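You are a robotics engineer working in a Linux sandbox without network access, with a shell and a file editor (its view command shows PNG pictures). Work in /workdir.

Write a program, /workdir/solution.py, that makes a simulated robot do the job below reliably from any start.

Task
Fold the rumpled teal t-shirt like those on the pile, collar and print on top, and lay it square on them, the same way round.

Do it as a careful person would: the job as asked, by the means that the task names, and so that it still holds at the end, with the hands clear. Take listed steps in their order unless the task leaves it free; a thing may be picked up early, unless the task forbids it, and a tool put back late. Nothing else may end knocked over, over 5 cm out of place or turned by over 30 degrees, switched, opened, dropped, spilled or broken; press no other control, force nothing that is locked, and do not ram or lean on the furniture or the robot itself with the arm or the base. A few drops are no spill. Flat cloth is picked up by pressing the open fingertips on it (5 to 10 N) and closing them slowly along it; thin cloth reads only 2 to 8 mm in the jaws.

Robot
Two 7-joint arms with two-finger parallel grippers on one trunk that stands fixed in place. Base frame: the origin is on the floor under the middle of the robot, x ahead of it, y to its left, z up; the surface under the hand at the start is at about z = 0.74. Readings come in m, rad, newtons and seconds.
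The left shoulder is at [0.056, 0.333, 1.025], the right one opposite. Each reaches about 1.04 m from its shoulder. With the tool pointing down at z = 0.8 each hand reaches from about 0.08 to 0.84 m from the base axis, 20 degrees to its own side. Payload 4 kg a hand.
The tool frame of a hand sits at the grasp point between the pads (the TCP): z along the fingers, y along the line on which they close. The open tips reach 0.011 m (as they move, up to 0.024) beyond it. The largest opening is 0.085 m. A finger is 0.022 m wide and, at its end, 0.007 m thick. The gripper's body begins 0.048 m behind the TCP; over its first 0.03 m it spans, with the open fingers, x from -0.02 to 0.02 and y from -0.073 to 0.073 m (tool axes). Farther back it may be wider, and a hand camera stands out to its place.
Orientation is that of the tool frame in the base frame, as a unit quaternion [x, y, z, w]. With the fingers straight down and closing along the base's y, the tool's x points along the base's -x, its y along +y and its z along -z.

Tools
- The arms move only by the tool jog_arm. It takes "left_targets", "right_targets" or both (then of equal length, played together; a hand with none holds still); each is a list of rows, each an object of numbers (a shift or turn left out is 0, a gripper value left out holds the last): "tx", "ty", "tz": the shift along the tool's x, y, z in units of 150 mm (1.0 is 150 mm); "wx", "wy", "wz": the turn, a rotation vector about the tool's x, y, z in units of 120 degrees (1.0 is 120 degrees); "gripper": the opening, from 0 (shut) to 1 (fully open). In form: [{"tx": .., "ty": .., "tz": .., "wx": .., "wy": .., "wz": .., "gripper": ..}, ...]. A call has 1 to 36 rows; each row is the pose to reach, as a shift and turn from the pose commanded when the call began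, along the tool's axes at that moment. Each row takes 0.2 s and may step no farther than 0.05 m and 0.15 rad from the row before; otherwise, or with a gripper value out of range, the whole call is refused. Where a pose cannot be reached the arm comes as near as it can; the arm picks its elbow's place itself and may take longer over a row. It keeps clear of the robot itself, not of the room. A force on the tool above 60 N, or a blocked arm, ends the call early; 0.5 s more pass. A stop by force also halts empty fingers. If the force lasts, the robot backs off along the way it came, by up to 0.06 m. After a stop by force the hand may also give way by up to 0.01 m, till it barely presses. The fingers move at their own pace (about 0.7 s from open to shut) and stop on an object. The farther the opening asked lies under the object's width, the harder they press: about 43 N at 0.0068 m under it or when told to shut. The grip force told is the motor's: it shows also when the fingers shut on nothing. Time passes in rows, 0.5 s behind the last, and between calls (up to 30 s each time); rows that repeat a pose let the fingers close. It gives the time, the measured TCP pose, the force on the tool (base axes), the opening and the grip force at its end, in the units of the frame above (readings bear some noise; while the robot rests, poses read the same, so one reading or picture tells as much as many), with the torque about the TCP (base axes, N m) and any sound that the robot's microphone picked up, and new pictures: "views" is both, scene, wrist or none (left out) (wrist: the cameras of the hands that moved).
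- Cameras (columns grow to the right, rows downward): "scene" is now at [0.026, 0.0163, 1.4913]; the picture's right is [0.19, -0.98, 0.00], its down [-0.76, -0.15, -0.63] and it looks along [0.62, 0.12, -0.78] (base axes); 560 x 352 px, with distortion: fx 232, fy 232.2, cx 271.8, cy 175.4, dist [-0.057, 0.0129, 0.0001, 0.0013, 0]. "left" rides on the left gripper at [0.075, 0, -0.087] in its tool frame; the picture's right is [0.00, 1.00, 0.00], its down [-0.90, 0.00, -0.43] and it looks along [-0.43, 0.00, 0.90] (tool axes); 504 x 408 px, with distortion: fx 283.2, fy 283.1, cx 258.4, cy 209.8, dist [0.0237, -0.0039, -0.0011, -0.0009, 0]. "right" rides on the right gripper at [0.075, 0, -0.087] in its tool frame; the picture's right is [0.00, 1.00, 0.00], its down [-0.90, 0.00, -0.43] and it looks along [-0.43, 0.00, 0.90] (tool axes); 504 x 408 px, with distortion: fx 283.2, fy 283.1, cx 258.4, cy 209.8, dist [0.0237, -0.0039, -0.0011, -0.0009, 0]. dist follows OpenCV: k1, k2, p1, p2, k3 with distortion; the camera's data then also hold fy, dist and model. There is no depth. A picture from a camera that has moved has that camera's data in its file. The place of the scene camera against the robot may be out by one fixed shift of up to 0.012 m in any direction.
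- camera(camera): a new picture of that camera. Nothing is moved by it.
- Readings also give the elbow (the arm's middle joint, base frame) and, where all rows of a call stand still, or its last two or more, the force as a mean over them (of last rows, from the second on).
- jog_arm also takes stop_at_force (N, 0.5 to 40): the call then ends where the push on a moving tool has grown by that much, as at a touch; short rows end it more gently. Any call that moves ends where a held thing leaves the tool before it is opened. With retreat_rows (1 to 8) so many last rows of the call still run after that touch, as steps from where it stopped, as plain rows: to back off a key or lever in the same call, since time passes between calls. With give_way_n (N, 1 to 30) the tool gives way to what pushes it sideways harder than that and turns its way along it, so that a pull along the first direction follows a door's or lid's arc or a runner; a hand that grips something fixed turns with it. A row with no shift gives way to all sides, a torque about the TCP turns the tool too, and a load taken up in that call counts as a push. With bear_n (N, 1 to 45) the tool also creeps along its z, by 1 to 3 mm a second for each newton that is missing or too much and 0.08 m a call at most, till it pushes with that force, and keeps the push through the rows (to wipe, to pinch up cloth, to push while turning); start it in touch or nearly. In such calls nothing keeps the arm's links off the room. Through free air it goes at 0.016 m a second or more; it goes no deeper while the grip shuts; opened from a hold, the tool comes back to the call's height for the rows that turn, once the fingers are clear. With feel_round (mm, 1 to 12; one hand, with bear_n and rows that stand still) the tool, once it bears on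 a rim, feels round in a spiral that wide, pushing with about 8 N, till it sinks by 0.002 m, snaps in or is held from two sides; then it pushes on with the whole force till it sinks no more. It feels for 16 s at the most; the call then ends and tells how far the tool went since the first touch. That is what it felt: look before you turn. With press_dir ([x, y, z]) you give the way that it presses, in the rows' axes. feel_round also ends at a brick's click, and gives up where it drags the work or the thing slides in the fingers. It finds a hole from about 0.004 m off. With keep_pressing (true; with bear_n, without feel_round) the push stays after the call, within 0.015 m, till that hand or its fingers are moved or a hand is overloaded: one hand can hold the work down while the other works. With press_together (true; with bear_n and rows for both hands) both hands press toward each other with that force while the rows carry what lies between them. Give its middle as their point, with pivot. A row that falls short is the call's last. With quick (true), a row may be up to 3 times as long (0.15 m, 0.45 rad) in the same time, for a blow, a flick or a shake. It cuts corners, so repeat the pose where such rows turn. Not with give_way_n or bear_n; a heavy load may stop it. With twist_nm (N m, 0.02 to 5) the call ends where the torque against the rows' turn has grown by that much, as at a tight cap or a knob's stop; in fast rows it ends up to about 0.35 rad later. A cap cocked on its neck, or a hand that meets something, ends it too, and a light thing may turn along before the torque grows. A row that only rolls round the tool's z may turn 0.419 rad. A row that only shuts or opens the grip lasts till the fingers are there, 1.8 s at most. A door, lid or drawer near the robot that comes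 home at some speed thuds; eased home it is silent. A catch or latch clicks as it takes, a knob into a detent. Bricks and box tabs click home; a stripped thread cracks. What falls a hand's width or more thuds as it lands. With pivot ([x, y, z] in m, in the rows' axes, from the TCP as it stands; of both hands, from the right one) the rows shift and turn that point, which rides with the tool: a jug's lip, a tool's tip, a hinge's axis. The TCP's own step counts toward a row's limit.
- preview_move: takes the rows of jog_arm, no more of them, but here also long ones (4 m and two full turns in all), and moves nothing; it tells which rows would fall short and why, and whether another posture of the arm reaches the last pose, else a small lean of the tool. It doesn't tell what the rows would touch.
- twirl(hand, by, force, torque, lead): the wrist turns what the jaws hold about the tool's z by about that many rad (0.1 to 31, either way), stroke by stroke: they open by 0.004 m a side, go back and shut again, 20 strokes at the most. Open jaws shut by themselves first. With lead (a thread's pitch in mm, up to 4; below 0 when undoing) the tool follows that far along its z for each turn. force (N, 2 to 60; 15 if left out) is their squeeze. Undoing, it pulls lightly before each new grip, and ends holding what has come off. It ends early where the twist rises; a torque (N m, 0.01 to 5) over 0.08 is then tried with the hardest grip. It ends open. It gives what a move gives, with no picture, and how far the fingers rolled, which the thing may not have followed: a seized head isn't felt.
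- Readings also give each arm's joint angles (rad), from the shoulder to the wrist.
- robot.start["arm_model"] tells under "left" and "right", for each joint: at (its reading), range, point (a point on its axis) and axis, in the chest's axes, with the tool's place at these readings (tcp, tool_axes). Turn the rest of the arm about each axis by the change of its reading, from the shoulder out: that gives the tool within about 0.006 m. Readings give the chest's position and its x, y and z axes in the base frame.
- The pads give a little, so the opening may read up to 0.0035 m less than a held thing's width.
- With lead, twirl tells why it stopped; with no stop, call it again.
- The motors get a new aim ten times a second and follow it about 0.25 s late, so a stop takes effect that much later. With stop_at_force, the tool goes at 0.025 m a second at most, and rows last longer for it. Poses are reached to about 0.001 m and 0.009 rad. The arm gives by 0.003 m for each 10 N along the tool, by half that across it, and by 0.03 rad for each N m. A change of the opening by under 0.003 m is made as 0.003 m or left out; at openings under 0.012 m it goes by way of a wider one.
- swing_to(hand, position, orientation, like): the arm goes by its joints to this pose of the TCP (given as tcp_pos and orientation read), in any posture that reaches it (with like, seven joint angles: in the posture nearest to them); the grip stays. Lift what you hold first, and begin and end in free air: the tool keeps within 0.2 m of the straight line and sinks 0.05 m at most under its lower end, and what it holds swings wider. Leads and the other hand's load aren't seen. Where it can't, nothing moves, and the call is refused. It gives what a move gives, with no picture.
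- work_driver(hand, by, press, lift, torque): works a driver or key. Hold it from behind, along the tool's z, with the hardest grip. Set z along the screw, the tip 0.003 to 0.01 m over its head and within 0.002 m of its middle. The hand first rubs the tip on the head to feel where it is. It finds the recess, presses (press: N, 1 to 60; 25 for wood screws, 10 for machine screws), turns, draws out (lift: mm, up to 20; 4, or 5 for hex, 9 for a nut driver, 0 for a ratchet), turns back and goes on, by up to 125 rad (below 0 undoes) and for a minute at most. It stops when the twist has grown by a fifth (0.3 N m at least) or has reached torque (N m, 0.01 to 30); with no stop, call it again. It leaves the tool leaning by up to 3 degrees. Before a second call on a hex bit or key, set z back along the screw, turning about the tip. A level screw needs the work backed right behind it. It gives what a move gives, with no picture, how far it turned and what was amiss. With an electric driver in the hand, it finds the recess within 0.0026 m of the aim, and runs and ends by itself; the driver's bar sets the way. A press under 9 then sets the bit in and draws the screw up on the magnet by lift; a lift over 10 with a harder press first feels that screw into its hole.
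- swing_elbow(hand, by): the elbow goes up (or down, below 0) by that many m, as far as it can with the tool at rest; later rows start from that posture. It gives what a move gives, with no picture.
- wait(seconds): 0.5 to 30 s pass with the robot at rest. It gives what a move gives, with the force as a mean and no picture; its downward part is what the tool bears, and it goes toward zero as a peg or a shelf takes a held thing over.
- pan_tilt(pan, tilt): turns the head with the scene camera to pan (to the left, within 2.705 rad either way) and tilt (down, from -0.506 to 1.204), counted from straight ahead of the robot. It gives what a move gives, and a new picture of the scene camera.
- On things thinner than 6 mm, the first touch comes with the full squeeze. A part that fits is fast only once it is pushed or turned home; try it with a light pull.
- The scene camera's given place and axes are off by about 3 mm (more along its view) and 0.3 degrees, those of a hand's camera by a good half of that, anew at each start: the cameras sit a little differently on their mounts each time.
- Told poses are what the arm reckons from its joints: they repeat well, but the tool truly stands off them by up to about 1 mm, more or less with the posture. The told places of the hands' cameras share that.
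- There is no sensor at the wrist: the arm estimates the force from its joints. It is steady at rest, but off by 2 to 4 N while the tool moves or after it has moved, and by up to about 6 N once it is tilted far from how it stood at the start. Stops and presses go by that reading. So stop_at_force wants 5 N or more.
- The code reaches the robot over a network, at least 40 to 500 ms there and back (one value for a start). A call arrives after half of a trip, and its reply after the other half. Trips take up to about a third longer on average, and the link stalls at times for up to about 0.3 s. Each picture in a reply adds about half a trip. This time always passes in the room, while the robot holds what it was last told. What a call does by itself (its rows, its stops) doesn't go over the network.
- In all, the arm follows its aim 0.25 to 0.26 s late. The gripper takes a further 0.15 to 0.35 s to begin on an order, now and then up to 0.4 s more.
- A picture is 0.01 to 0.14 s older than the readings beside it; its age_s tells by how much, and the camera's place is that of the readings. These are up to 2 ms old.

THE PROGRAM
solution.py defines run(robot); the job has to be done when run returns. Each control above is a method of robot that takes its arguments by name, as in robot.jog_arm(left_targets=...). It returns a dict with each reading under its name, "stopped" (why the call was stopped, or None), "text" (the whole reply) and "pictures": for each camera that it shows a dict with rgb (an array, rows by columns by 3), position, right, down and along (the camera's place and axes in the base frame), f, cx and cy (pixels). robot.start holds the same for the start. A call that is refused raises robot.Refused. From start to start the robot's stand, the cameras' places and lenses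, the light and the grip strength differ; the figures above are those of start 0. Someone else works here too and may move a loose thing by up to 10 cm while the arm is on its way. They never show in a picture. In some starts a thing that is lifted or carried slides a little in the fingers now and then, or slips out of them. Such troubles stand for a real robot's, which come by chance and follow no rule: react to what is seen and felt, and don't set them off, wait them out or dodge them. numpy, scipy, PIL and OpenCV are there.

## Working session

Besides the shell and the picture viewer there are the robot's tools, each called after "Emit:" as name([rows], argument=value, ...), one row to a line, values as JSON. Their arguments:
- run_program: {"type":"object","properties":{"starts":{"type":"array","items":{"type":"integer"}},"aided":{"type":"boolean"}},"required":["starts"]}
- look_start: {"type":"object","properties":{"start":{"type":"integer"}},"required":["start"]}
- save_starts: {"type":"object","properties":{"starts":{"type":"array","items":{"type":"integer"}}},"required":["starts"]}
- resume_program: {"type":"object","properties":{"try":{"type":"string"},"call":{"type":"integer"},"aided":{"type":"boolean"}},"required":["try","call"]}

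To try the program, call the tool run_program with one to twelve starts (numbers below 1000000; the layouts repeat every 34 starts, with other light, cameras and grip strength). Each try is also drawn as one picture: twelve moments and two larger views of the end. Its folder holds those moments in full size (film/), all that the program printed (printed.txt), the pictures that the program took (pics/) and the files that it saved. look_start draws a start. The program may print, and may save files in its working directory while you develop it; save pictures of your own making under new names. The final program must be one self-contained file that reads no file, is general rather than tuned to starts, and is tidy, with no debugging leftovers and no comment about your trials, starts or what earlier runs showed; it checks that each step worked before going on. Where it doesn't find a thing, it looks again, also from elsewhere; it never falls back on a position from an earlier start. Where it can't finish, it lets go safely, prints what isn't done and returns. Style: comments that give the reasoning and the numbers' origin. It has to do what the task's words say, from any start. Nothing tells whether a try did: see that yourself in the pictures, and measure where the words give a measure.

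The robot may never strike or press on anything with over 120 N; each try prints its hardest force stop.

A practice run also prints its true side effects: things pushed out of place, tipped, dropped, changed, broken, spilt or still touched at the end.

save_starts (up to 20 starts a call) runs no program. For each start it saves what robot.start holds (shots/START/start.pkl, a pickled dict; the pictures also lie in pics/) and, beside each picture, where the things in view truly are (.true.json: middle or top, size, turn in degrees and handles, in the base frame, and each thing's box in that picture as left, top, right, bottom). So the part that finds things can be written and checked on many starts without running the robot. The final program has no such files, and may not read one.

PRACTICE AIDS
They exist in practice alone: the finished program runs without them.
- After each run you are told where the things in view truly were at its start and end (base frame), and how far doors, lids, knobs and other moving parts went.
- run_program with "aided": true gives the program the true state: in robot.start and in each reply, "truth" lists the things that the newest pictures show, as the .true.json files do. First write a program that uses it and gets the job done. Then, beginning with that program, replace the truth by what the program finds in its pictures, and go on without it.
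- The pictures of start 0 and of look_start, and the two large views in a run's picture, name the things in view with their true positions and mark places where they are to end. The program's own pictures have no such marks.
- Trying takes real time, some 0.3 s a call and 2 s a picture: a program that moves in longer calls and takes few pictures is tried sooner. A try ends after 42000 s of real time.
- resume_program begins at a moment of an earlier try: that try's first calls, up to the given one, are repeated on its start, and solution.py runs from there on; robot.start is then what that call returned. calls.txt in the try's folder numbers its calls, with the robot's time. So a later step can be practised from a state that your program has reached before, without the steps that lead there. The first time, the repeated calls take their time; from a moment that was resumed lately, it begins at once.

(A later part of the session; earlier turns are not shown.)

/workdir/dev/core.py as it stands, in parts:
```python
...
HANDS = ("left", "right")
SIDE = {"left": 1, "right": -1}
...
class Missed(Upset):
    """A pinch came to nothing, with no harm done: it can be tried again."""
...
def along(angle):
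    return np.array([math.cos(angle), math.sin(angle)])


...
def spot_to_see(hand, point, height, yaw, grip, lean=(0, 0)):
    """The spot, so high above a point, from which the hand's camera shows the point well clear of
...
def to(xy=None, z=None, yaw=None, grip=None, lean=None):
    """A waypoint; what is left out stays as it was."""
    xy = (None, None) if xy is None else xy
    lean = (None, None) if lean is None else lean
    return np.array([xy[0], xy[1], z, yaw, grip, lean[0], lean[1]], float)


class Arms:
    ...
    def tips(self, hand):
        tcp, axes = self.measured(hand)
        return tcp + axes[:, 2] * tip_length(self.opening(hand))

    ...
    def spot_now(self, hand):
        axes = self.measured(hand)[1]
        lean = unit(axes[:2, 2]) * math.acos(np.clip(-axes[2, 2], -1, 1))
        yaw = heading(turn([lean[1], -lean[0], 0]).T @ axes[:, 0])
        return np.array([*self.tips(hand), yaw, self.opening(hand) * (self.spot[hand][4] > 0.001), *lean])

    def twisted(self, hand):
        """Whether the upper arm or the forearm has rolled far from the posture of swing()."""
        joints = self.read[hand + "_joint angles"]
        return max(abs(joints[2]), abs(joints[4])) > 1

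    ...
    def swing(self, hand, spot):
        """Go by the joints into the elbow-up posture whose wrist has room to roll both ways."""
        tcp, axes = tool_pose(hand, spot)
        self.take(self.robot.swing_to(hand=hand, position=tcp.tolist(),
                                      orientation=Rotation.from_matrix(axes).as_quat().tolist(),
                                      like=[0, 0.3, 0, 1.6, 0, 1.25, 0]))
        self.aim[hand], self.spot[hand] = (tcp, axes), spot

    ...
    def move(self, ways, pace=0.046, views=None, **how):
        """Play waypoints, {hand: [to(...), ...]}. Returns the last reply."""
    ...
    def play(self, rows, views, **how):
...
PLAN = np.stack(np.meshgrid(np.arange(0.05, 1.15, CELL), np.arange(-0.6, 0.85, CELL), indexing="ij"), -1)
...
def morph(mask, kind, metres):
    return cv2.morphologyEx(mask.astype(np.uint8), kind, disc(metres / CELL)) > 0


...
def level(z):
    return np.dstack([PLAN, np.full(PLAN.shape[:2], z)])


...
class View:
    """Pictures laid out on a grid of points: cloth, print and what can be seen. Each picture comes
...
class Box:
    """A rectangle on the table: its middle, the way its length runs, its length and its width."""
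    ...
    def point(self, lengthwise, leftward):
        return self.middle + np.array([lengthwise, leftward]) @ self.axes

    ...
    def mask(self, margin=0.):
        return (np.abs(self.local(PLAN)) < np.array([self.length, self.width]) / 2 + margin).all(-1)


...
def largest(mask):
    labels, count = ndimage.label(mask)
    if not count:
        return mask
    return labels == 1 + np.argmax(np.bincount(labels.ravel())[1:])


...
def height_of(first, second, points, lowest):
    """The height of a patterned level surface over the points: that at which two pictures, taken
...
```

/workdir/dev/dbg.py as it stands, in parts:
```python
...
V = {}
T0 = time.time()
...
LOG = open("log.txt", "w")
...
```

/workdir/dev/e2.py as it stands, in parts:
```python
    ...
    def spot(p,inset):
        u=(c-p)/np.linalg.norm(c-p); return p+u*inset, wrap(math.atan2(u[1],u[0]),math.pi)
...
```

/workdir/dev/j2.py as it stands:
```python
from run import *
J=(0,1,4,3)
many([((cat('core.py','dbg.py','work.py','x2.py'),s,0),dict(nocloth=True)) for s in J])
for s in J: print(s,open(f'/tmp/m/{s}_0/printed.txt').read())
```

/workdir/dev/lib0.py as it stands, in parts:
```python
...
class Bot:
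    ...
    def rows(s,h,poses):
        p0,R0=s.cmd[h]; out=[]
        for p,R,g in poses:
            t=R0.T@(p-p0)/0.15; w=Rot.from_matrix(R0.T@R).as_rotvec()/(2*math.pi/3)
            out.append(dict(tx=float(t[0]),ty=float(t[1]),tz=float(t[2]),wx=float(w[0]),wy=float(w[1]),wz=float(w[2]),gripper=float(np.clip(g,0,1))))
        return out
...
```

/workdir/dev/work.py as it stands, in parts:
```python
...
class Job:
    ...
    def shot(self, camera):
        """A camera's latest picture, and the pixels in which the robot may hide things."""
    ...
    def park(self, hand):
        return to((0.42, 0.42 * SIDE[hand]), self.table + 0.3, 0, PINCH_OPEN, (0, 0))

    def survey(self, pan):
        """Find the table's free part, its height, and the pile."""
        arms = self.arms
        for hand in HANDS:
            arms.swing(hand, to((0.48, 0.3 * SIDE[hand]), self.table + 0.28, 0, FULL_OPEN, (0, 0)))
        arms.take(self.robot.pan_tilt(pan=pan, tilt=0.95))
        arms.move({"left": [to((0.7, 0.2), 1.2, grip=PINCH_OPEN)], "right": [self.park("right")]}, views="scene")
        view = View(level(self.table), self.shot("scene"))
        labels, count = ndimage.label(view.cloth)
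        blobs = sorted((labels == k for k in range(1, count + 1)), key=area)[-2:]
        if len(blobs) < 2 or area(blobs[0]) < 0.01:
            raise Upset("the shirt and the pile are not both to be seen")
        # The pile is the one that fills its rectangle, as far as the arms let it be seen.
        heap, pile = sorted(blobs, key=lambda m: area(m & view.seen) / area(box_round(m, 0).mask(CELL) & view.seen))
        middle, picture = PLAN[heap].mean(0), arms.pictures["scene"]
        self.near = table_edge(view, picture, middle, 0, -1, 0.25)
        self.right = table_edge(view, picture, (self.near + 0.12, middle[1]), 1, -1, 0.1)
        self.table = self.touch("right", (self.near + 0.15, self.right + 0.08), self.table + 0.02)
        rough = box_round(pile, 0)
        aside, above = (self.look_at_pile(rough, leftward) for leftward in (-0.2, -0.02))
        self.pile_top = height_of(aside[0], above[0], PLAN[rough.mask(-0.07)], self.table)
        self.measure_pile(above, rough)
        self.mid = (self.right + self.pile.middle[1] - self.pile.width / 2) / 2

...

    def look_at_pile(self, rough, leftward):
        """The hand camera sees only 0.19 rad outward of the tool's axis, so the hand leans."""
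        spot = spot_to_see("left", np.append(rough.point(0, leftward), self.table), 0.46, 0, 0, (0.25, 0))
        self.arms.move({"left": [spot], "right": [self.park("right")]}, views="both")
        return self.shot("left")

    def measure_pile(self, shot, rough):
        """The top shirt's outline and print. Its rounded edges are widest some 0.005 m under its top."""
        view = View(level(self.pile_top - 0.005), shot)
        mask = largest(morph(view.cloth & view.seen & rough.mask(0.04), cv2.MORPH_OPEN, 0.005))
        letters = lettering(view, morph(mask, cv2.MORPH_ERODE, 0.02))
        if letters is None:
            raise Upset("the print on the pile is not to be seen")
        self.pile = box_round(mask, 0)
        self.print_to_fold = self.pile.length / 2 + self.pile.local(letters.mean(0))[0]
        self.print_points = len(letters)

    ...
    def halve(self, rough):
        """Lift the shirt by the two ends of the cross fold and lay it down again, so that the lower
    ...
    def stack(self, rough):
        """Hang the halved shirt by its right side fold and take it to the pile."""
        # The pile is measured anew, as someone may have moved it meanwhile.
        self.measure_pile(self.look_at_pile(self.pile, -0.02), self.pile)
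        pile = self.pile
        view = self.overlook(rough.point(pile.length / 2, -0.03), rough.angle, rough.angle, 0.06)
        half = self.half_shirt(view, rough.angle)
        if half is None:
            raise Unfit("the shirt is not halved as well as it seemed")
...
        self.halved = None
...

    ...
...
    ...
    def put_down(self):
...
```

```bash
        # The upper pinch must take both the shoulder and the hem, which is shorter where that is longer.
        side = 0.004 - pile.width / 2
        top = reach_of(self.shirt(view), Box(half.middle, half.angle + math.pi / 2), [side], -1)[0]
        ends = {"left": min(top - 0.035, pile.length - 0.062 - abs(half.length - pile.length)), "right": 0.022}
        span = self.pick_up({h: half.point(end, side) for h, end in ends.items()}, half.angle) + 0.008
        between = sum(ends.values()) / 2
        self.halved = None
        self.lay_on_pile(half.point(between, side), half.angle, span, between - half.length / 2 + FORWARD)

    def lay_on_pile(self, middle, angle, span, lengthwise):
        """Laid leftward onto the pile, the hanging shirt's lower end becomes the left flap; on the
        way back the body covers it and the right flap trails under."""
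        arms, pile = self.arms, self.pile

        def hands(place, angle, z, left=(0, 0), right=0., twist=0.):
            pair = self.pair(place, angle, span, z, angle)
            pair["left"][5:] = left
            pair["right"][3] += twist
            pair["right"][5:] = along(angle + twist + math.pi / 2) * right
            return pair

        def over(leftward, height, *leans):
            return hands(pile.point(lengthwise, leftward), pile.angle, self.pile_top + height, *leans)

        high, aloft = 0.52, np.array([0.56, self.mid + 0.03])
        line, turn_at = 1.5 * pile.width + LINE, pile.width / 2 - SHORT
        self.carry(hands(middle, angle, self.table + 0.03), hands(aloft, angle, self.pile_top + high))
        self.carry(*[hands(aloft, angle + (pile.angle - angle) * s, self.pile_top + high, (0.6 * s, 0), 0.9 * s, 0.26 * s)
                     for s in np.linspace(0, 1, 7)[1:]], over(line - high, high, (0.6, 0), 1.2, 0.26), pace=0.04)
        arms.take(self.robot.wait(seconds=1))
        self.carry(over(turn_at, line - turn_at, (0.25, 0.45), 1.2, 0.26),
                   over(turn_at, line - pile.width / 2, (0.25, 0.45), 1.2, 0.26), pace=0.028)
        self.carry(over(END - pile.width / 2, 0.022, (0, LEAN), LEAN), pace=0.028)
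        self.stacked = True
        self.let_go(HANDS, park=False)
        arms.move({"left": [to(z=self.table + 0.35, lean=(0, 0))], "right": [to((0.4, self.mid - 0.05), self.table + 0.25)]})

    def pat_down(self):
        """Press the left fold flat, which the laying has left standing as a loop."""
        arms, pile = self.arms, self.pile
        for lengthwise in (0.09, -0.02, -0.11):
            xy = pile.point(lengthwise, pile.width / 2 - PAT)
            arms.move({"left": [to(xy, self.pile_top + 0.09, pile.angle - math.pi / 2, 0.07, (0, 0.3)), to(z=self.pile_top + 0.045)]})
            arms.move({"left": [to(z=self.pile_top)]}, pace=0.005, stop_at_force=8)
            arms.move({"left": [to(z=self.pile_top + 0.09)]})

    def lies_square(self):
        """Whether the print lies where the pile's does, and no edge stands out over the pile's."""
        pile = self.pile
        view = View(level(self.pile_top + 0.015), self.look_at_pile(pile, 0.04))
        mask = largest(view.cloth & view.seen & pile.mask(0.2))
        letters = lettering(view, morph(mask, cv2.MORPH_ERODE, 0.02))
        if letters is None or len(letters) < 0.7 * self.print_points:
            return False
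        outline = pile.local(PLAN[mask])
        over = np.abs(outline).max(0) - np.array([pile.length, pile.width]) / 2
        shift = pile.local(letters.mean(0)) - (self.print_to_fold - pile.length / 2, 0)
        climb = slant(letters, pile)
        return over.max() < 0.022 and np.abs(shift).max() < 0.02 and abs(climb) < 0.12

    def put_down(self):
        """Lay whatever hangs from the hands on the table, drawn out, and let go of it."""
        arms = self.arms
        held = [h for h in HANDS if self.holds(h) and arms.spot[h][2] > self.table + 0.1]
        if held:
            hand, self.halved = max(held, key=arms.opening), None
            # Side by side over the table's middle, the arms are out of each other's way.
            ways = self.pair(np.array([0.5, self.mid]), math.pi / 2, 0.3, self.table + 0.5, 0)
            for h in HANDS:
                ways[h][4:] = 0 if h == hand else PINCH_OPEN, 0, 0
            arms.move({h: [to(z=arms.spot[h][2] + 0.03, grip=ways[h][4]), ways[h]] for h in HANDS})
            self.trail(hand)
            arms.move({hand: [to((self.near + 0.15, self.mid + 0.2 * SIDE[hand]), self.table + 0.05)]})
        self.let_go(HANDS, park=False)

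    def next_step(self):
        """Look how the shirt lies and take it one step further. Returns whether the job is done."""
        for hand in reversed(HANDS):
            if self.arms.twisted(hand):
                self.arms.swing(hand, self.park(hand))
        self.arms.move({h: [self.park(h)] for h in HANDS}, views="scene")
        try:
            if self.stacked:
                raise Lost("the shirt lies on the pile, but not neatly")
            view = self.view("scene")
            half = None if self.halved is None else self.half_shirt(view, self.halved)
            line = None if half else self.flat_shirt(view)
        except Lost:
            self.spread(self.take_off_pile())
            return False
        try:
            if half:
                self.stack(half)
                self.pat_down()
                return self.lies_square()
            if line:
                self.halve(line)
                return False
        except Unfit:
            self.arms.move({h: [self.park(h)] for h in HANDS}, views="scene")
        self.spread(self.take_chest())
        return False
EOF
python - <<'EOF'
s=open('/workdir/dev/core.py').read()
s=s.replace('''def unit(v):''','''class Lost(Upset):
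    """The shirt is not on the table's free part."""


class Unfit(Upset):
    """Seen from nearer by, the shirt does not lie well enough to go on folding it."""


def unit(v):''',1)
open('/workdir/dev/core.py','w').write(s)
EOF
cat > dbg.py <<'EOF'

# ================================================================ development wrappers
import time, sys, functools
V = {}
T0 = time.time()
NOTE = [0]
PILE = {}
LOG = open("log.txt", "w")
TRUE = {}
def trace(arms, reply):
    r = arms.read
    s = " ".join(f"{h[0].upper()}{arms.tips(h).round(3).tolist()} F{np.round(r[h + '_wrist_force']).astype(int).tolist()} o{r[h + '_opening'] * 1000:.1f}" for h in HANDS)
    LOG.write(f"[{r['clock']:.1f}|{time.time() - T0:.0f}] {s} {reply.get('stopped') or ''}\n")
    LOG.write(f"      q {np.round(r['left_joint angles'], 2).tolist()} {np.round(r['right_joint angles'], 2).tolist()}\n")
    for t in reply.get("truth") or []:
        if "yaw" in t and PILE.get(t["foot_top_z"][0]) != t["centre"]:
            PILE[t["foot_top_z"][0]] = t["centre"]; LOG.write(f"      pile {t['centre']} {t['yaw']}\n")
        if "own_corners" in t:
            TRUE.update(t)
            LOG.write(f"      truth {t['own_corners']} neck {t.get('neck')} top {t.get('top_z')} open {t.get('lies_open')} box {t.get('corners')}\n")
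    LOG.flush()
def note(name, view, points=(), lines=()):
    im, nearest = None, np.full(PLAN.shape[:2], np.inf)
    for picture, hidden in view.shots:
        shown = lay_out(picture, picture["rgb"], view.points); distance = np.linalg.norm(view.points - picture["position"], axis=-1)
        better = (lay_out(picture, ~hidden, view.points) > 0.5) & (distance < nearest); nearest[better] = distance[better]
        im = shown if im is None else np.where(better[..., None], shown, im)
    im = (255 * (im / 255.) ** 0.7).astype(np.uint8)
    im[view.cloth & ~morph(view.cloth, cv2.MORPH_ERODE, CELL)] = (255, 80, 80)
    im[view.print] = (255, 0, 255)
    im[~view.seen] //= 2
    px = lambda p: tuple(int(v) for v in ((np.array(p[:2]) - PLAN[0, 0]) / CELL)[::-1])
    for k, p in enumerate(points):
        cv2.circle(im, px(p), 4, [(255, 255, 0), (0, 90, 255), (255, 0, 255), (255, 128, 0)][k % 4], 2)
    for l in lines:
        cv2.polylines(im, [np.array([px(p) for p in l])], False, (255, 255, 0), 1)
    im = np.ascontiguousarray(im[::-1, ::-1][30:420, 30:540])
    cv2.putText(im, f"{NOTE[0]} {name}", (3, 16), 0, 0.6, (255, 0, 0), 2)
    cv2.imwrite(f"n{NOTE[0]:02d}_{name.split()[0]}.png", im[..., ::-1])
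    NOTE[0] += 1
def mark(job, n):
    LOG.write(f"== {n}\n"); print(n, round(job.arms.read["clock"]), round(time.time() - T0))
def r3(*v): return np.round(np.hstack(v).astype(float), 3).tolist()
def after(cls, name, report):
    """Call report(locals, result) whenever the method returns."""
    f = getattr(cls, name); code = f.__code__
    def g(*a, **k):
        got, old = {}, sys.gettrace()
        def tracer(frame, event, arg):
            if frame.f_code is not code: return None
            sys.settrace(lambda *x: None); frame.f_trace_lines = False
            def local(fr, ev, ar):
                if ev == "return": got.update(fr.f_locals)
                return local
            return local
        sys.settrace(tracer)
        try: out = f(*a, **k)
        finally:
            if old is None: sys.settrace(None)
        try: report(type("L", (), got), out)
        except Exception as e: LOG.write(f"      report {name} {e!r}\n")
        return out
    setattr(cls, name, g)
_take, _move = Arms.take, Arms.move
def take(self, reply):
    _take(self, reply); trace(self, reply); return reply
def move(self, ways, pace=0.046, views=None, **how):
    return _move(self, ways, pace, views or (None if V.get("blind") else "scene"), **how)
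Arms.take, Arms.move = take, move
def _flat(l, out):
    if l.letters is None: print("  flat? no print"); return note("flat", l.view)
    print("  flat?", "ok" if out else "no", "w,taper,climb,l-r,stray,below,ang", r3(l.line.width, l.taper, l.climb, l.left - l.right, max(l.stray, l.other), l.below, math.degrees(l.frame.angle)))
    note("flat", l.view, [l.middle], [l.ends])
def _half(l, out):
    if l.letters is None: print("  half? no print"); return note("half", l.view)
    print("  half?", "ok" if out else "no", "extra,climb,stray,tops,sides", r3(l.extra, l.climb, l.stray, reach_of(l.mask, Box(l.half.middle, l.across), (-0.14, 0.14), -1), *[reach_of(l.mask, l.half, [0.04], s) for s in (1, -1)]))
    note("half", l.view, [l.middle], [[l.half.point(0, 0.25), l.half.point(0, -0.25)]])
def _square(l, out):
    note("end", l.view, [], [np.vstack([l.pile.corners()] * 2)]); h = np.array([l.pile.length, l.pile.width]) / 2
    print("square?", out, "far,left,near,right", r3(l.outline.max(0) - h, -l.outline.min(0) - h), "print", r3(l.shift, l.climb, len(l.letters) / l.self.print_points), "top", TRUE.get("top_z"))
def _pile(l, out):
    j = l.self; note("pile", l.view, [l.letters.mean(0)], [np.vstack([j.pile.corners()] * 2)])
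    print("table", r3(j.table, j.near, j.right), "pile", r3(j.pile_top, j.pile.middle, j.pile.angle, j.pile.length, j.pile.width, j.print_to_fold, j.print_points))
after(Job, "flat_shirt", _flat); after(Job, "half_shirt", _half); after(Job, "lies_square", _square); after(Job, "measure_pile", _pile)
after(Job, "close_on", lambda l, o: print("  grip", [round(l.arms.opening(h) * 1000, 1) for h in l.points]))
after(Job, "stretch", lambda l, o: print("  span", round(o, 3)))
after(Job, "take_corner", lambda l, o: (note("corner", l.view, [l.tip]), l.tries_left < 2 and print("  MISSED", 2 - l.tries_left)))
after(Job, "check_unmoved", lambda l, o: LOG.write(f"      fresh {area(l.fresh):.4f}\n"))
after(Job, "chest", lambda l, o: note("chest", l.view, [o[0]]))
after(Job, "print_faces_robot", lambda l, o: note(f"hang {(l.view.print & l.sheet).sum()}", l.view))
after(Job, "take_hem", lambda l, o: (print("  apart", round(l.apart, 3)), mark(l.self, "both")))
for _n, _m in (("spread", "spread"), ("halve", "halved"), ("stack", "stacked"), ("pat_down", "patted")):
    after(Job, _n, lambda l, o, _m=_m: mark(l.self, _m))
_toward = Job.corner_toward
def toward(self, direction):
    f = _toward(self, direction)
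    def choose(view):
        c = f(view); note("toward", view, [c[0]]); return c
    return choose
Job.corner_toward = toward
EOF
cat > x3.py <<'EOF'
def run(robot):
    import traceback
    V.update(VARIANTS[min(VARIANTS,key=lambda k:np.linalg.norm(np.array(k)-robot.start['left_tcp_pos'][:2]))]); print(V)
    globals().update({k:v for k,v in V.items() if k.isupper()})
    job=Job(robot); job.survey(0.15)
    if V.get('mock'):
        c=robot.c; chest=job.chest
        job.chest=lambda view: (lambda n:(n,unit(n-c.x[:,:2].mean(0))))(c.x[c.near(0,0.085,1),:2].astype(float))
        if V.get('flat'):
            c.x[:,0]=job.near+0.355+V['flat']*(0.34-c.U[:,1]); c.x[:,1]=job.mid-V['flat']*c.U[:,0]; c.x[:,2]=0.745+c.U[:,2]*c.th*0.55; c.v[:]=0; robot.quiet=0; robot.wait(1)
    take_chest=job.take_chest
    def limited():
        if time.time()-T0>V.get('nonew',2500): raise SystemExit
        return take_chest()
    job.take_chest=limited
    pat=job.pat_down
    job.pat_down=lambda:(job.lies_square(),pat())
    upset=False
    try:
        for k in range(10):
            try:
                if upset: job.put_down()
                upset=False
                if job.next_step() or job.stacked: break
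            except (Upset,robot.Refused) as e:
                print('UPSET',round(job.arms.read['clock']),repr(e)[:140],[f.name for f in traceback.extract_tb(e.__traceback__) if f.name!='g'][2:]); upset=True
        if job.stacked and V.get('redo',1):
            job.look_at_pile(job.pile,-0.14); job.arms.move({h:[job.park(h)] for h in HANDS})
            mark(job,'redo'); job.take_off_pile()
            job.arms.move({'left':[to((0.55,job.mid+0.1),job.table+HANG)]})
            print('  hangs',np.array(TRUE['own_corners'])[:,2].tolist(),'neck',TRUE['neck'][2],'open',job.arms.opening('left')); mark(job,'hung')
    except SystemExit: print('limit')
    except Upset as e: print('UPSET',repr(e)[:100])
EOF
cat j3.py run.py
```

```text
from run import *
import glob,sys
def go(J,show=True):
    many([((cat('core.py','dbg.py','work.py','var.py','x3.py'),s,0),dict(name=f'f{k}',bend=v.get('bend',0.02),aided=True,V={'mock':1,'flat':1,'nonew':-1,**v})) for k,(s,v) in enumerate(J)])
    P=[]
    for k,(s,v) in enumerate(J):
        t=open(f'/tmp/m/f{k}/printed.txt').read(); print(s,v); print(t if show else '\n'.join(l for l in t.split('\n') if l.startswith(('over','UPSET','Trace','limit'))))
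        f=[a for a in sorted(glob.glob(f'/tmp/m/f{k}/n*.png')) if a.split('_')[-1][:-4] in('ends','side','end')]; P+=(['']*3+f)[-3:]+[f'/tmp/m/f{k}/top.png']
    sheet(P,'/workdir/dev/t.png',4 if len(J)<4 else 8,0.7 if len(J)<4 else 0.5)
if __name__=='__main__': go(eval(sys.argv[1]),len(sys.argv)<3)
import sys,os,shutil,time,json,numpy as np
from PIL import Image
import mock
def play(src,start=1,heap=0,name=None,V=None,**kw):
    out=f'/tmp/m/{name or f"{start}_{heap}"}'; shutil.rmtree(out,ignore_errors=True); os.makedirs(out+'/pics')
    r=mock.Robot(start,heap,out,**kw); g={'__name__':'sol'}; os.chdir(out)
    exec(compile(src,'sol','exec'),g)
    if V: g['V'].update(V)
    so=sys.stdout; sys.stdout=open('printed.txt','w',1); t=time.time()
    try: g['run'](r)
    except BaseException:
        import traceback; traceback.print_exc(file=sys.stdout)
    print('END clock',round(r.clock),'active',round(r.active),'real',round(time.time()-t)); sys.stdout=so
    if r.film: r.savefilm('film.png')
    Image.fromarray(r.top()).save('top.png'); np.save('x.npy',r.c.x)
    return r
def cat(*fs): return '\n'.join(open(os.path.join(mock.HERE,f)).read() for f in fs)
def _one(a): play(*a[0],**a[1]); return 0
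def many(jobs):
    from multiprocessing import Pool
    with Pool(2) as p: p.map(_one,jobs,1)
def sheet(paths,out,cols=4,scale=1):
    ims=[Image.open(p).convert('RGB') if os.path.exists(p) else None for p in paths]; w=max(i.width for i in ims if i); h=max(i.height for i in ims if i)
    S=Image.new('RGB',(w*cols,h*-(-len(ims)//cols)))
    for k,i in enumerate(ims):
        if i: S.paste(i,(w*(k%cols),h*(k//cols)))
    S.resize((int(S.width*scale),int(S.height*scale)),Image.LANCZOS).save(out)
```

```bash
cd /workdir/dev; cat > x2.py <<'EOF'
def run(robot):
    import traceback
    job=Job(robot); arms=job.arms
    def step(name,f):
        LOG.write(f"== {name}\n"); worst.clear(); Q.clear(); t=arms.read['clock']
        try: f()
        except BaseException as e: print(name,'FAILED',repr(e)[:200], [(f.name,f.lineno) for f in traceback.extract_tb(e.__traceback__) if f.name!='g'][2:5])
        q=np.array(Q); print(name,'short',worst,'t',round(arms.read['clock']-t),'q5',r3(q[:,4].min(),q[:,4].max(),q[:,11].min(),q[:,11].max()),'q6',r3(q[:,5].min(),q[:,12].min()))
        try:
            arms.move({h:[to(z=max(arms.spot[h][2],job.table+0.25))] for h in HANDS})
            for h in ('right','left'):
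                if arms.twisted(h): print('  twisted',h); arms.swing(h,job.park(h))
                arms.move({h:[job.park(h)]})
        except BaseException as e: print(' park FAILED',repr(e)[:200])
    job.survey(0.15)
    worst=[]; Q=[]; play=arms.play; move=arms.move; fail=[None]
    def checked(rows,views,**how):
        r=play(rows,views,**how); Q.append([*arms.read['left_joint angles'],*arms.read['right_joint angles']])
        for h in rows[0]:
            e=np.linalg.norm(arms.tips(h)-rows[-1][h][1][:3])
            if e>0.012: worst.append((h,round(float(e),3),rows[-1][h][1][:3].round(2).tolist(),arms.read['clock']))
        if 'short' in r['text'] or 'reach' in r['text']: LOG.write('TEXT '+r['text'][:600]+'\n')
        if fail[0] and fail[0]() : fail[0]=None; raise Missed('test')
        return r
    arms.play=checked
    def lifted(ways,**k):
        ways={h:[w.copy() for w in ws] for h,ws in ways.items()}
        for h,ws in ways.items():
            for w in ws:
                if w[2]<job.table+0.2 and not w[1]>job.pile.middle[1]-0.17: w[2]=job.table+0.2
        return move(ways,**k)
    arms.move=lifted; V['blind']=1
    def fake(points,yaw):
        arms.move({h:[to(xy,job.table+0.12,yaw,lean=(0,0)),to(grip=0)] for h,xy in points.items()})
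        return np.linalg.norm(points['left']-points['right'])
    job.pick_up=fake; job.holds=lambda h:True
    job.view=lambda *a,**k:None
    job.overlook=lambda m,a,yaw,grip:arms.move({h:[spot_to_see(h,np.append(m+along(a)*SIDE[h]*0.15,job.table),0.4,yaw,grip)] for h in HANDS})
    globals()['note']=lambda *a,**k:None
    for ang,x,tilt in((0.,job.near+0.31,0.25),(math.pi,job.near+0.39,-0.25)):
        flat=Box((x,job.mid),ang+tilt*V.get('sign',1),0,0.45); job.flat_shirt=lambda *a:flat
        step(f'halve{ang:.0f}',lambda:job.halve(flat))
        turned=1 if ang==0 else -1
        half=Box((max(job.near+0.24,0.5),job.mid-0.19+0.06*turned),math.pi/2-0.17*turned,job.pile.length+0.004)
        job.half_shirt=lambda *a:half; job.shirt=lambda v:Box(half.point(0.165,0),half.angle,0.33,0.45).mask()
        step(f'fly{ang:.0f}',lambda:(job.stack(half),ang==0 and job.pat_down(),job.look_at_pile(job.pile,0.04)))
    for keeper in HANDS:
        def slip():
            job.holds=lambda h:True
            fail[0]=lambda:arms.spot['right'][1]>job.pile.middle[1]+0.08
            try: job.stack(half)
            except Missed: pass
            for h in HANDS: arms.spot[h]=arms.spot_now(h)
            job.holds=lambda h:h==keeper
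            job.put_down()
        step('slip '+keeper,slip)
    print('real',round(time.time()-T0),'clock',arms.read['clock'])
EOF
time python j2.py
```

```text
multiprocessing.pool.RemoteTraceback: 
"""
Traceback (most recent call last):
  File "/workdir/dev/run.py", line 18, in _one
    def _one(a): play(*a[0],**a[1]); return 0
                 ~~~~^^^^^^^^^^^^^^
  File "/workdir/dev/run.py", line 7, in play
    exec(compile(src,'sol','exec'),g)
    ~~~~^^^^^^^^^^^^^^^^^^^^^^^^^^^^^
  File "sol", line 523, in <module>
NameError: name 'Job' is not defined
"""

The above exception was the direct cause of the following exception:

Traceback (most recent call last):
  File "/workdir/dev/j2.py", line 3, in <module>
    many([((cat('core.py','dbg.py','work.py','x2.py'),s,0),dict(nocloth=True)) for s in J])
    ~~~~^^^^^^^^^^^^^^^^^^^^^^^^^^^^^^^^^^^^^^^^^^^^^^^^^^^^^^^^^^^^^^^^^^^^^^^^^^^^^^^^^^^
  File "/workdir/dev/run.py", line 21, in many
    with Pool(2) as p: p.map(_one,jobs,1)
                       ~~~~~^^^^^^^^^^^^^
NameError: name 'Job' is not defined

real	0m3.596s
user	0m5.875s
sys	0m0.305s
```

```bash
cd /workdir/dev; sed -i "s/'core.py','dbg.py','work.py'/'core.py','work.py','dbg.py'/" j2.py j3.py; sed -i 's/^J=(0,1,4,3)/J=(0,1,2,4)/' j2.py; time python j2.py | cut -c1-220 | awk '!/!!MOCK/ || n++<40'
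```

```text
0 table [0.74, 0.3, -0.27] pile [0.78, 0.516, 0.566, 0.0, 0.329, 0.284, 0.13, 916.0]
  span 0.426
halved 46 6
halve0 short [] t 17 q5 [-0.022, 0.137, -0.158, 0.03] q6 [1.115, 0.318]
table [0.74, 0.3, -0.27] pile [0.78, 0.509, 0.566, 0.0, 0.344, 0.284, 0.144, 967.0]
  !!MOCK 70.8 arms close together (np.float64(0.013360384046565567), 0, 1)
  !!MOCK 72.1 arms close together (np.float64(-0.0029011013050683626), 1, 1)
stacked 74 8
patted 86 8
fly0 short [] t 41 q5 [-0.287, 0.313, -0.63, 0.428] q6 [0.85, -0.089]
  span 0.426
halved 110 11
halve3 short [] t 18 q5 [-0.202, -0.026, -0.323, 0.467] q6 [1.037, 0.986]
table [0.74, 0.3, -0.27] pile [0.78, 0.506, 0.566, 0.0, 0.354, 0.284, 0.153, 947.0]
  !!MOCK 136.8 arms close together (np.float64(0.006246188194826828), 0, 1)
  !!MOCK 137.5 arms close together (np.float64(0.006246188194826828), 0, 1)
stacked 140 13
fly3 short [] t 30 q5 [-0.227, 0.488, -0.669, 0.408] q6 [1.008, -0.001]
table [0.74, 0.3, -0.27] pile [0.78, 0.505, 0.566, 0.0, 0.356, 0.284, 0.154, 950.0]
slip left short [] t 35 q5 [-0.177, 0.366, -0.352, 0.468] q6 [1.052, 0.007]
table [0.74, 0.3, -0.27] pile [0.78, 0.504, 0.566, 0.0, 0.354, 0.284, 0.155, 954.0]
slip right short [] t 34 q5 [-0.157, 0.467, -2.429, -0.04] q6 [1.073, -1.998]
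  twisted right
real 20 clock 229.3
END clock 229 active 0 real 20

1 table [0.74, 0.248, -0.37] pile [0.78, 0.464, 0.466, 0.0, 0.334, 0.284, 0.134, 940.0]
  span 0.426
halved 45 5
halve0 short [] t 18 q5 [-0.039, 0.137, -0.234, 0.019] q6 [1.15, 0.795]
table [0.74, 0.248, -0.37] pile [0.78, 0.459, 0.466, 0.0, 0.349, 0.284, 0.147, 930.0]
stacked 74 7
patted 85 7
fly0 short [] t 41 q5 [-0.154, 0.492, -0.748, 0.323] q6 [0.827, 0.119]
  span 0.426
halved 110 8
halve3 short [] t 18 q5 [0.033, 0.247, -0.302, 0.317] q6 [0.934, 1.094]
table [0.74, 0.248, -0.37] pile [0.78, 0.456, 0.466, 0.0, 0.354, 0.284, 0.153, 950.0]
stacked 140 10
fly3 short [] t 30 q5 [-0.181, 0.943, -0.832, 0.15] q6 [1.103, 0.119]
table [0.74, 0.248, -0.37] pile [0.78, 0.455, 0.466, 0.0, 0.356, 0.284, 0.154, 949.0]
slip left short [] t 34 q5 [-0.217, 0.906, -0.847, 0.129] q6 [1.137, 0.668]
  twisted left
table [0.74, 0.248, -0.37] pile [0.78, 0.454, 0.466, 0.0, 0.354, 0.284, 0.155, 951.0]
slip right short [] t 34 q5 [-0.086, 0.559, -0.935, 0.034] q6 [1.047, 0.692]
real 16 clock 227.9
END clock 228 active 0 real 16

2 table [0.74, 0.298, -0.37] pile [0.78, 0.515, 0.466, 0.0, 0.331, 0.284, 0.131, 947.0]
  span 0.426
halved 45 6
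halve0 short [] t 17 q5 [-0.037, 0.119, -0.255, 0.017] q6 [1.226, 0.664]
table [0.74, 0.298, -0.37] pile [0.78, 0.508, 0.466, 0.0, 0.346, 0.284, 0.145, 954.0]
  !!MOCK 70.4 arms close together (np.float64(0.010491244392067542), 1, 1)
  !!MOCK 71.1 arms close together (np.float64(0.010491244392067542), 1, 1)
stacked 74 9
patted 85 9
fly0 short [] t 40 q5 [-0.212, 0.377, -0.743, 0.331] q6 [0.873, 0.226]
  span 0.426
halved 109 11
halve3 short [] t 18 q5 [-0.061, 0.091, -0.306, 0.352] q6 [0.818, 1.092]
table [0.74, 0.298, -0.37] pile [0.78, 0.504, 0.466, 0.0, 0.354, 0.284, 0.152, 946.0]
stacked 138 14
fly3 short [] t 29 q5 [-0.124, 0.714, -0.794, 0.236] q6 [1.097, 0.218]
table [0.74, 0.298, -0.37] pile [0.78, 0.502, 0.466, 0.0, 0.356, 0.284, 0.155, 945.0]
slip left short [] t 34 q5 [-0.105, 0.68, -0.721, 0.259] q6 [1.118, 0.575]
table [0.74, 0.298, -0.37] pile [0.78, 0.504, 0.466, 0.0, 0.354, 0.284, 0.154, 994.0]
slip right short [] t 34 q5 [-0.11, 0.789, -0.87, 0.126] q6 [1.211, 0.601]
real 21 clock 218.7
END clock 219 active 0 real 21

4 table [0.74, 0.2, -0.375] pile [0.778, 0.415, 0.466, 0.0, 0.336, 0.284, 0.133, 947.0]
  span 0.426
halved 46 6
halve0 short [] t 18 q5 [-0.052, 0.095, -0.21, 0.024] q6 [1.095, 0.785]
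table [0.74, 0.2, -0.375] pile [0.778, 0.409, 0.466, 0.0, 0.349, 0.284, 0.147, 944.0]
stacked 75 9
patted 86 9
fly0 short [] t 41 q5 [-0.168, 0.536, -0.758, 0.341] q6 [0.779, 0.014]
  span 0.426
halved 110 11
halve3 short [] t 18 q5 [0.049, 0.312, -0.3, 0.263] q6 [0.939, 1.097]
table [0.74, 0.2, -0.375] pile [0.778, 0.405, 0.466, 0.0, 0.356, 0.284, 0.155, 947.0]
stacked 140 14
fly3 short [] t 30 q5 [-0.283, 1.05, -0.866, 0.141] q6 [1.076, -0.005]
table [0.74, 0.2, -0.375] pile [0.778, 0.405, 0.466, 0.0, 0.356, 0.284, 0.155, 957.0]
slip left short [] t 35 q5 [-1.061, -0.349, -0.902, 0.068] q6 [0.959, 0.563]
  twisted left
table [0.74, 0.2, -0.375] pile [0.778, 0.405, 0.466, 0.0, 0.356, 0.284, 0.155, 961.0]
slip right short [] t 35 q5 [-0.072, 0.582, -0.976, 0.003] q6 [1.001, 0.587]
real 20 clock 230.1
END clock 230 active 0 real 20

real	0m44.232s
user	1m20.440s
sys	0m1.322s
```

```bash
cd /workdir/dev; python - <<'EOF'
s=open('work.py').read()
a=s.index('    def look_at_pile'); b=s.index('        mask = largest(morph(view.cloth & view.seen & rough.mask(0.04)')
s=s[:a]+'''    def look_at_pile(self, pile, leftward=0., yaw=math.pi / 2):
        """From 0.55 m up, by default with the picture's long side along the pile."""
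        spot = spot_to_see("left", np.append(pile.point(-0.04, leftward), self.table), 0.46, yaw, 0)
        self.arms.move({"left": [spot], "right": [self.park("right")]}, views="both")
        return self.shot("left")

    def measure_pile(self, rough):
        """The top shirt's outline and print. Its rounded edges are widest some 0.005 m under its top."""
        view = View(level(self.pile_top - 0.005), self.look_at_pile(rough))
'''+s[b:]
s=s.replace('''        aside, above = (self.look_at_pile(rough, leftward) for leftward in (-0.2, -0.02))
        self.pile_top = height_of(aside[0], above[0], PLAN[rough.mask(-0.07)], self.table)
        self.measure_pile(above, rough)
''','''        aside, above = (self.look_at_pile(rough, leftward, 0)[0] for leftward in (-0.2, -0.02))
        self.pile_top = height_of(aside, above, PLAN[rough.mask(-0.07)], self.table)
        self.measure_pile(rough)
''')
s=s.replace('self.measure_pile(self.look_at_pile(self.pile, -0.02), self.pile)','self.measure_pile(self.pile)').replace('self.look_at_pile(pile, 0.04))','self.look_at_pile(pile))')
open('work.py','w').write(s)
s=open('x2.py').read()
s=s.replace('job.look_at_pile(job.pile,0.04)','job.look_at_pile(job.pile)')
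s=s.replace('''    def checked(rows,views,**how):
''','''    def checked(rows,views,**how):
        if len(rows)>8 and not how and arms.spot['right'][4]<0.001 and max(r['right'][1][1] if 'right' in r else -1 for r in rows)>0.25:
            checked(rows[:8],None); return checked(rows[8:],views)
''')
open('x2.py','w').write(s)
s=open('x3.py').read()
s=s.replace("job.look_at_pile(job.pile,-0.14);","job.look_at_pile(job.pile,-0.1);")
open('x3.py','w').write(s)
EOF
python j2.py | cut -c1-200 | grep -v "^halved\|^stacked\|span\|^patted" | head -30; cat core.py work.py dbg.py x2.py > ../solution.py
```

```text
0 table [0.74, 0.3, -0.27] pile [0.778, 0.504, 0.565, 0.0, 0.359, 0.281, 0.157, 864.0]
halve0 short [] t 21 q5 [0.003, 0.204, -0.141, 0.033] q6 [1.127, 0.119]
table [0.74, 0.3, -0.27] pile [0.778, 0.504, 0.565, 0.0, 0.359, 0.281, 0.158, 879.0]
  !!MOCK 81.1 arms close together (np.float64(0.014215512860957215), 0, 1)
  !!MOCK 82.0 arms close together (np.float64(0.0005045259659257964), 0, 1)
fly0 short [] t 46 q5 [-0.194, 0.466, -0.594, 0.44] q6 [0.864, 0.099]
halve3 short [] t 18 q5 [-0.176, -0.021, -0.313, 0.506] q6 [1.048, 0.983]
table [0.74, 0.3, -0.27] pile [0.778, 0.504, 0.565, 0.0, 0.359, 0.281, 0.158, 881.0]
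  !!MOCK 154.4 arms close together (np.float64(0.004849996183269069), 0, 1)
  !!MOCK 155.2 arms close together (np.float64(-0.007225268284573268), 0, 1)
fly3 short [] t 35 q5 [-0.24, 0.385, -0.59, 0.456] q6 [0.87, 0.099]
table [0.74, 0.3, -0.27] pile [0.778, 0.504, 0.565, 0.0, 0.359, 0.281, 0.158, 880.0]
slip left short [] t 39 q5 [-0.31, 0.056, -0.313, 0.567] q6 [1.0, 0.096]
table [0.74, 0.3, -0.27] pile [0.778, 0.504, 0.565, 0.0, 0.359, 0.281, 0.158, 882.0]
slip right short [] t 40 q5 [-0.357, 0.005, -0.756, 0.201] q6 [1.0, 0.115]
real 20 clock 251.6
END clock 252 active 0 real 20

1 table [0.74, 0.248, -0.37] pile [0.778, 0.454, 0.464, 0.0, 0.359, 0.284, 0.157, 871.0]
halve0 short [] t 20 q5 [-0.002, 0.272, -0.236, 0.019] q6 [1.158, 0.704]
table [0.74, 0.248, -0.37] pile [0.778, 0.454, 0.464, 0.0, 0.359, 0.284, 0.158, 881.0]
fly0 short [] t 47 q5 [-0.044, 0.639, -0.76, 0.324] q6 [0.838, 0.075]
halve3 short [] t 18 q5 [0.046, 0.302, -0.301, 0.291] q6 [0.933, 1.095]
table [0.74, 0.248, -0.37] pile [0.778, 0.454, 0.464, 0.0, 0.359, 0.284, 0.157, 880.0]
fly3 short [] t 35 q5 [0.008, 0.837, -0.9, 0.115] q6 [1.043, 0.096]
table [0.74, 0.248, -0.37] pile [0.778, 0.454, 0.464, 0.0, 0.359, 0.284, 0.158, 883.0]
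slip left short [] t 39 q5 [0.014, 0.59, -0.908, 0.078] q6 [1.049, 0.675]
table [0.74, 0.248, -0.37] pile [0.778, 0.454, 0.464, 0.0, 0.359, 0.284, 0.157, 881.0]
slip right short [] t 39 q5 [0.031, 0.646, -0.983, 0.001] q6 [1.067, 0.699]
real 18 clock 249.8
```

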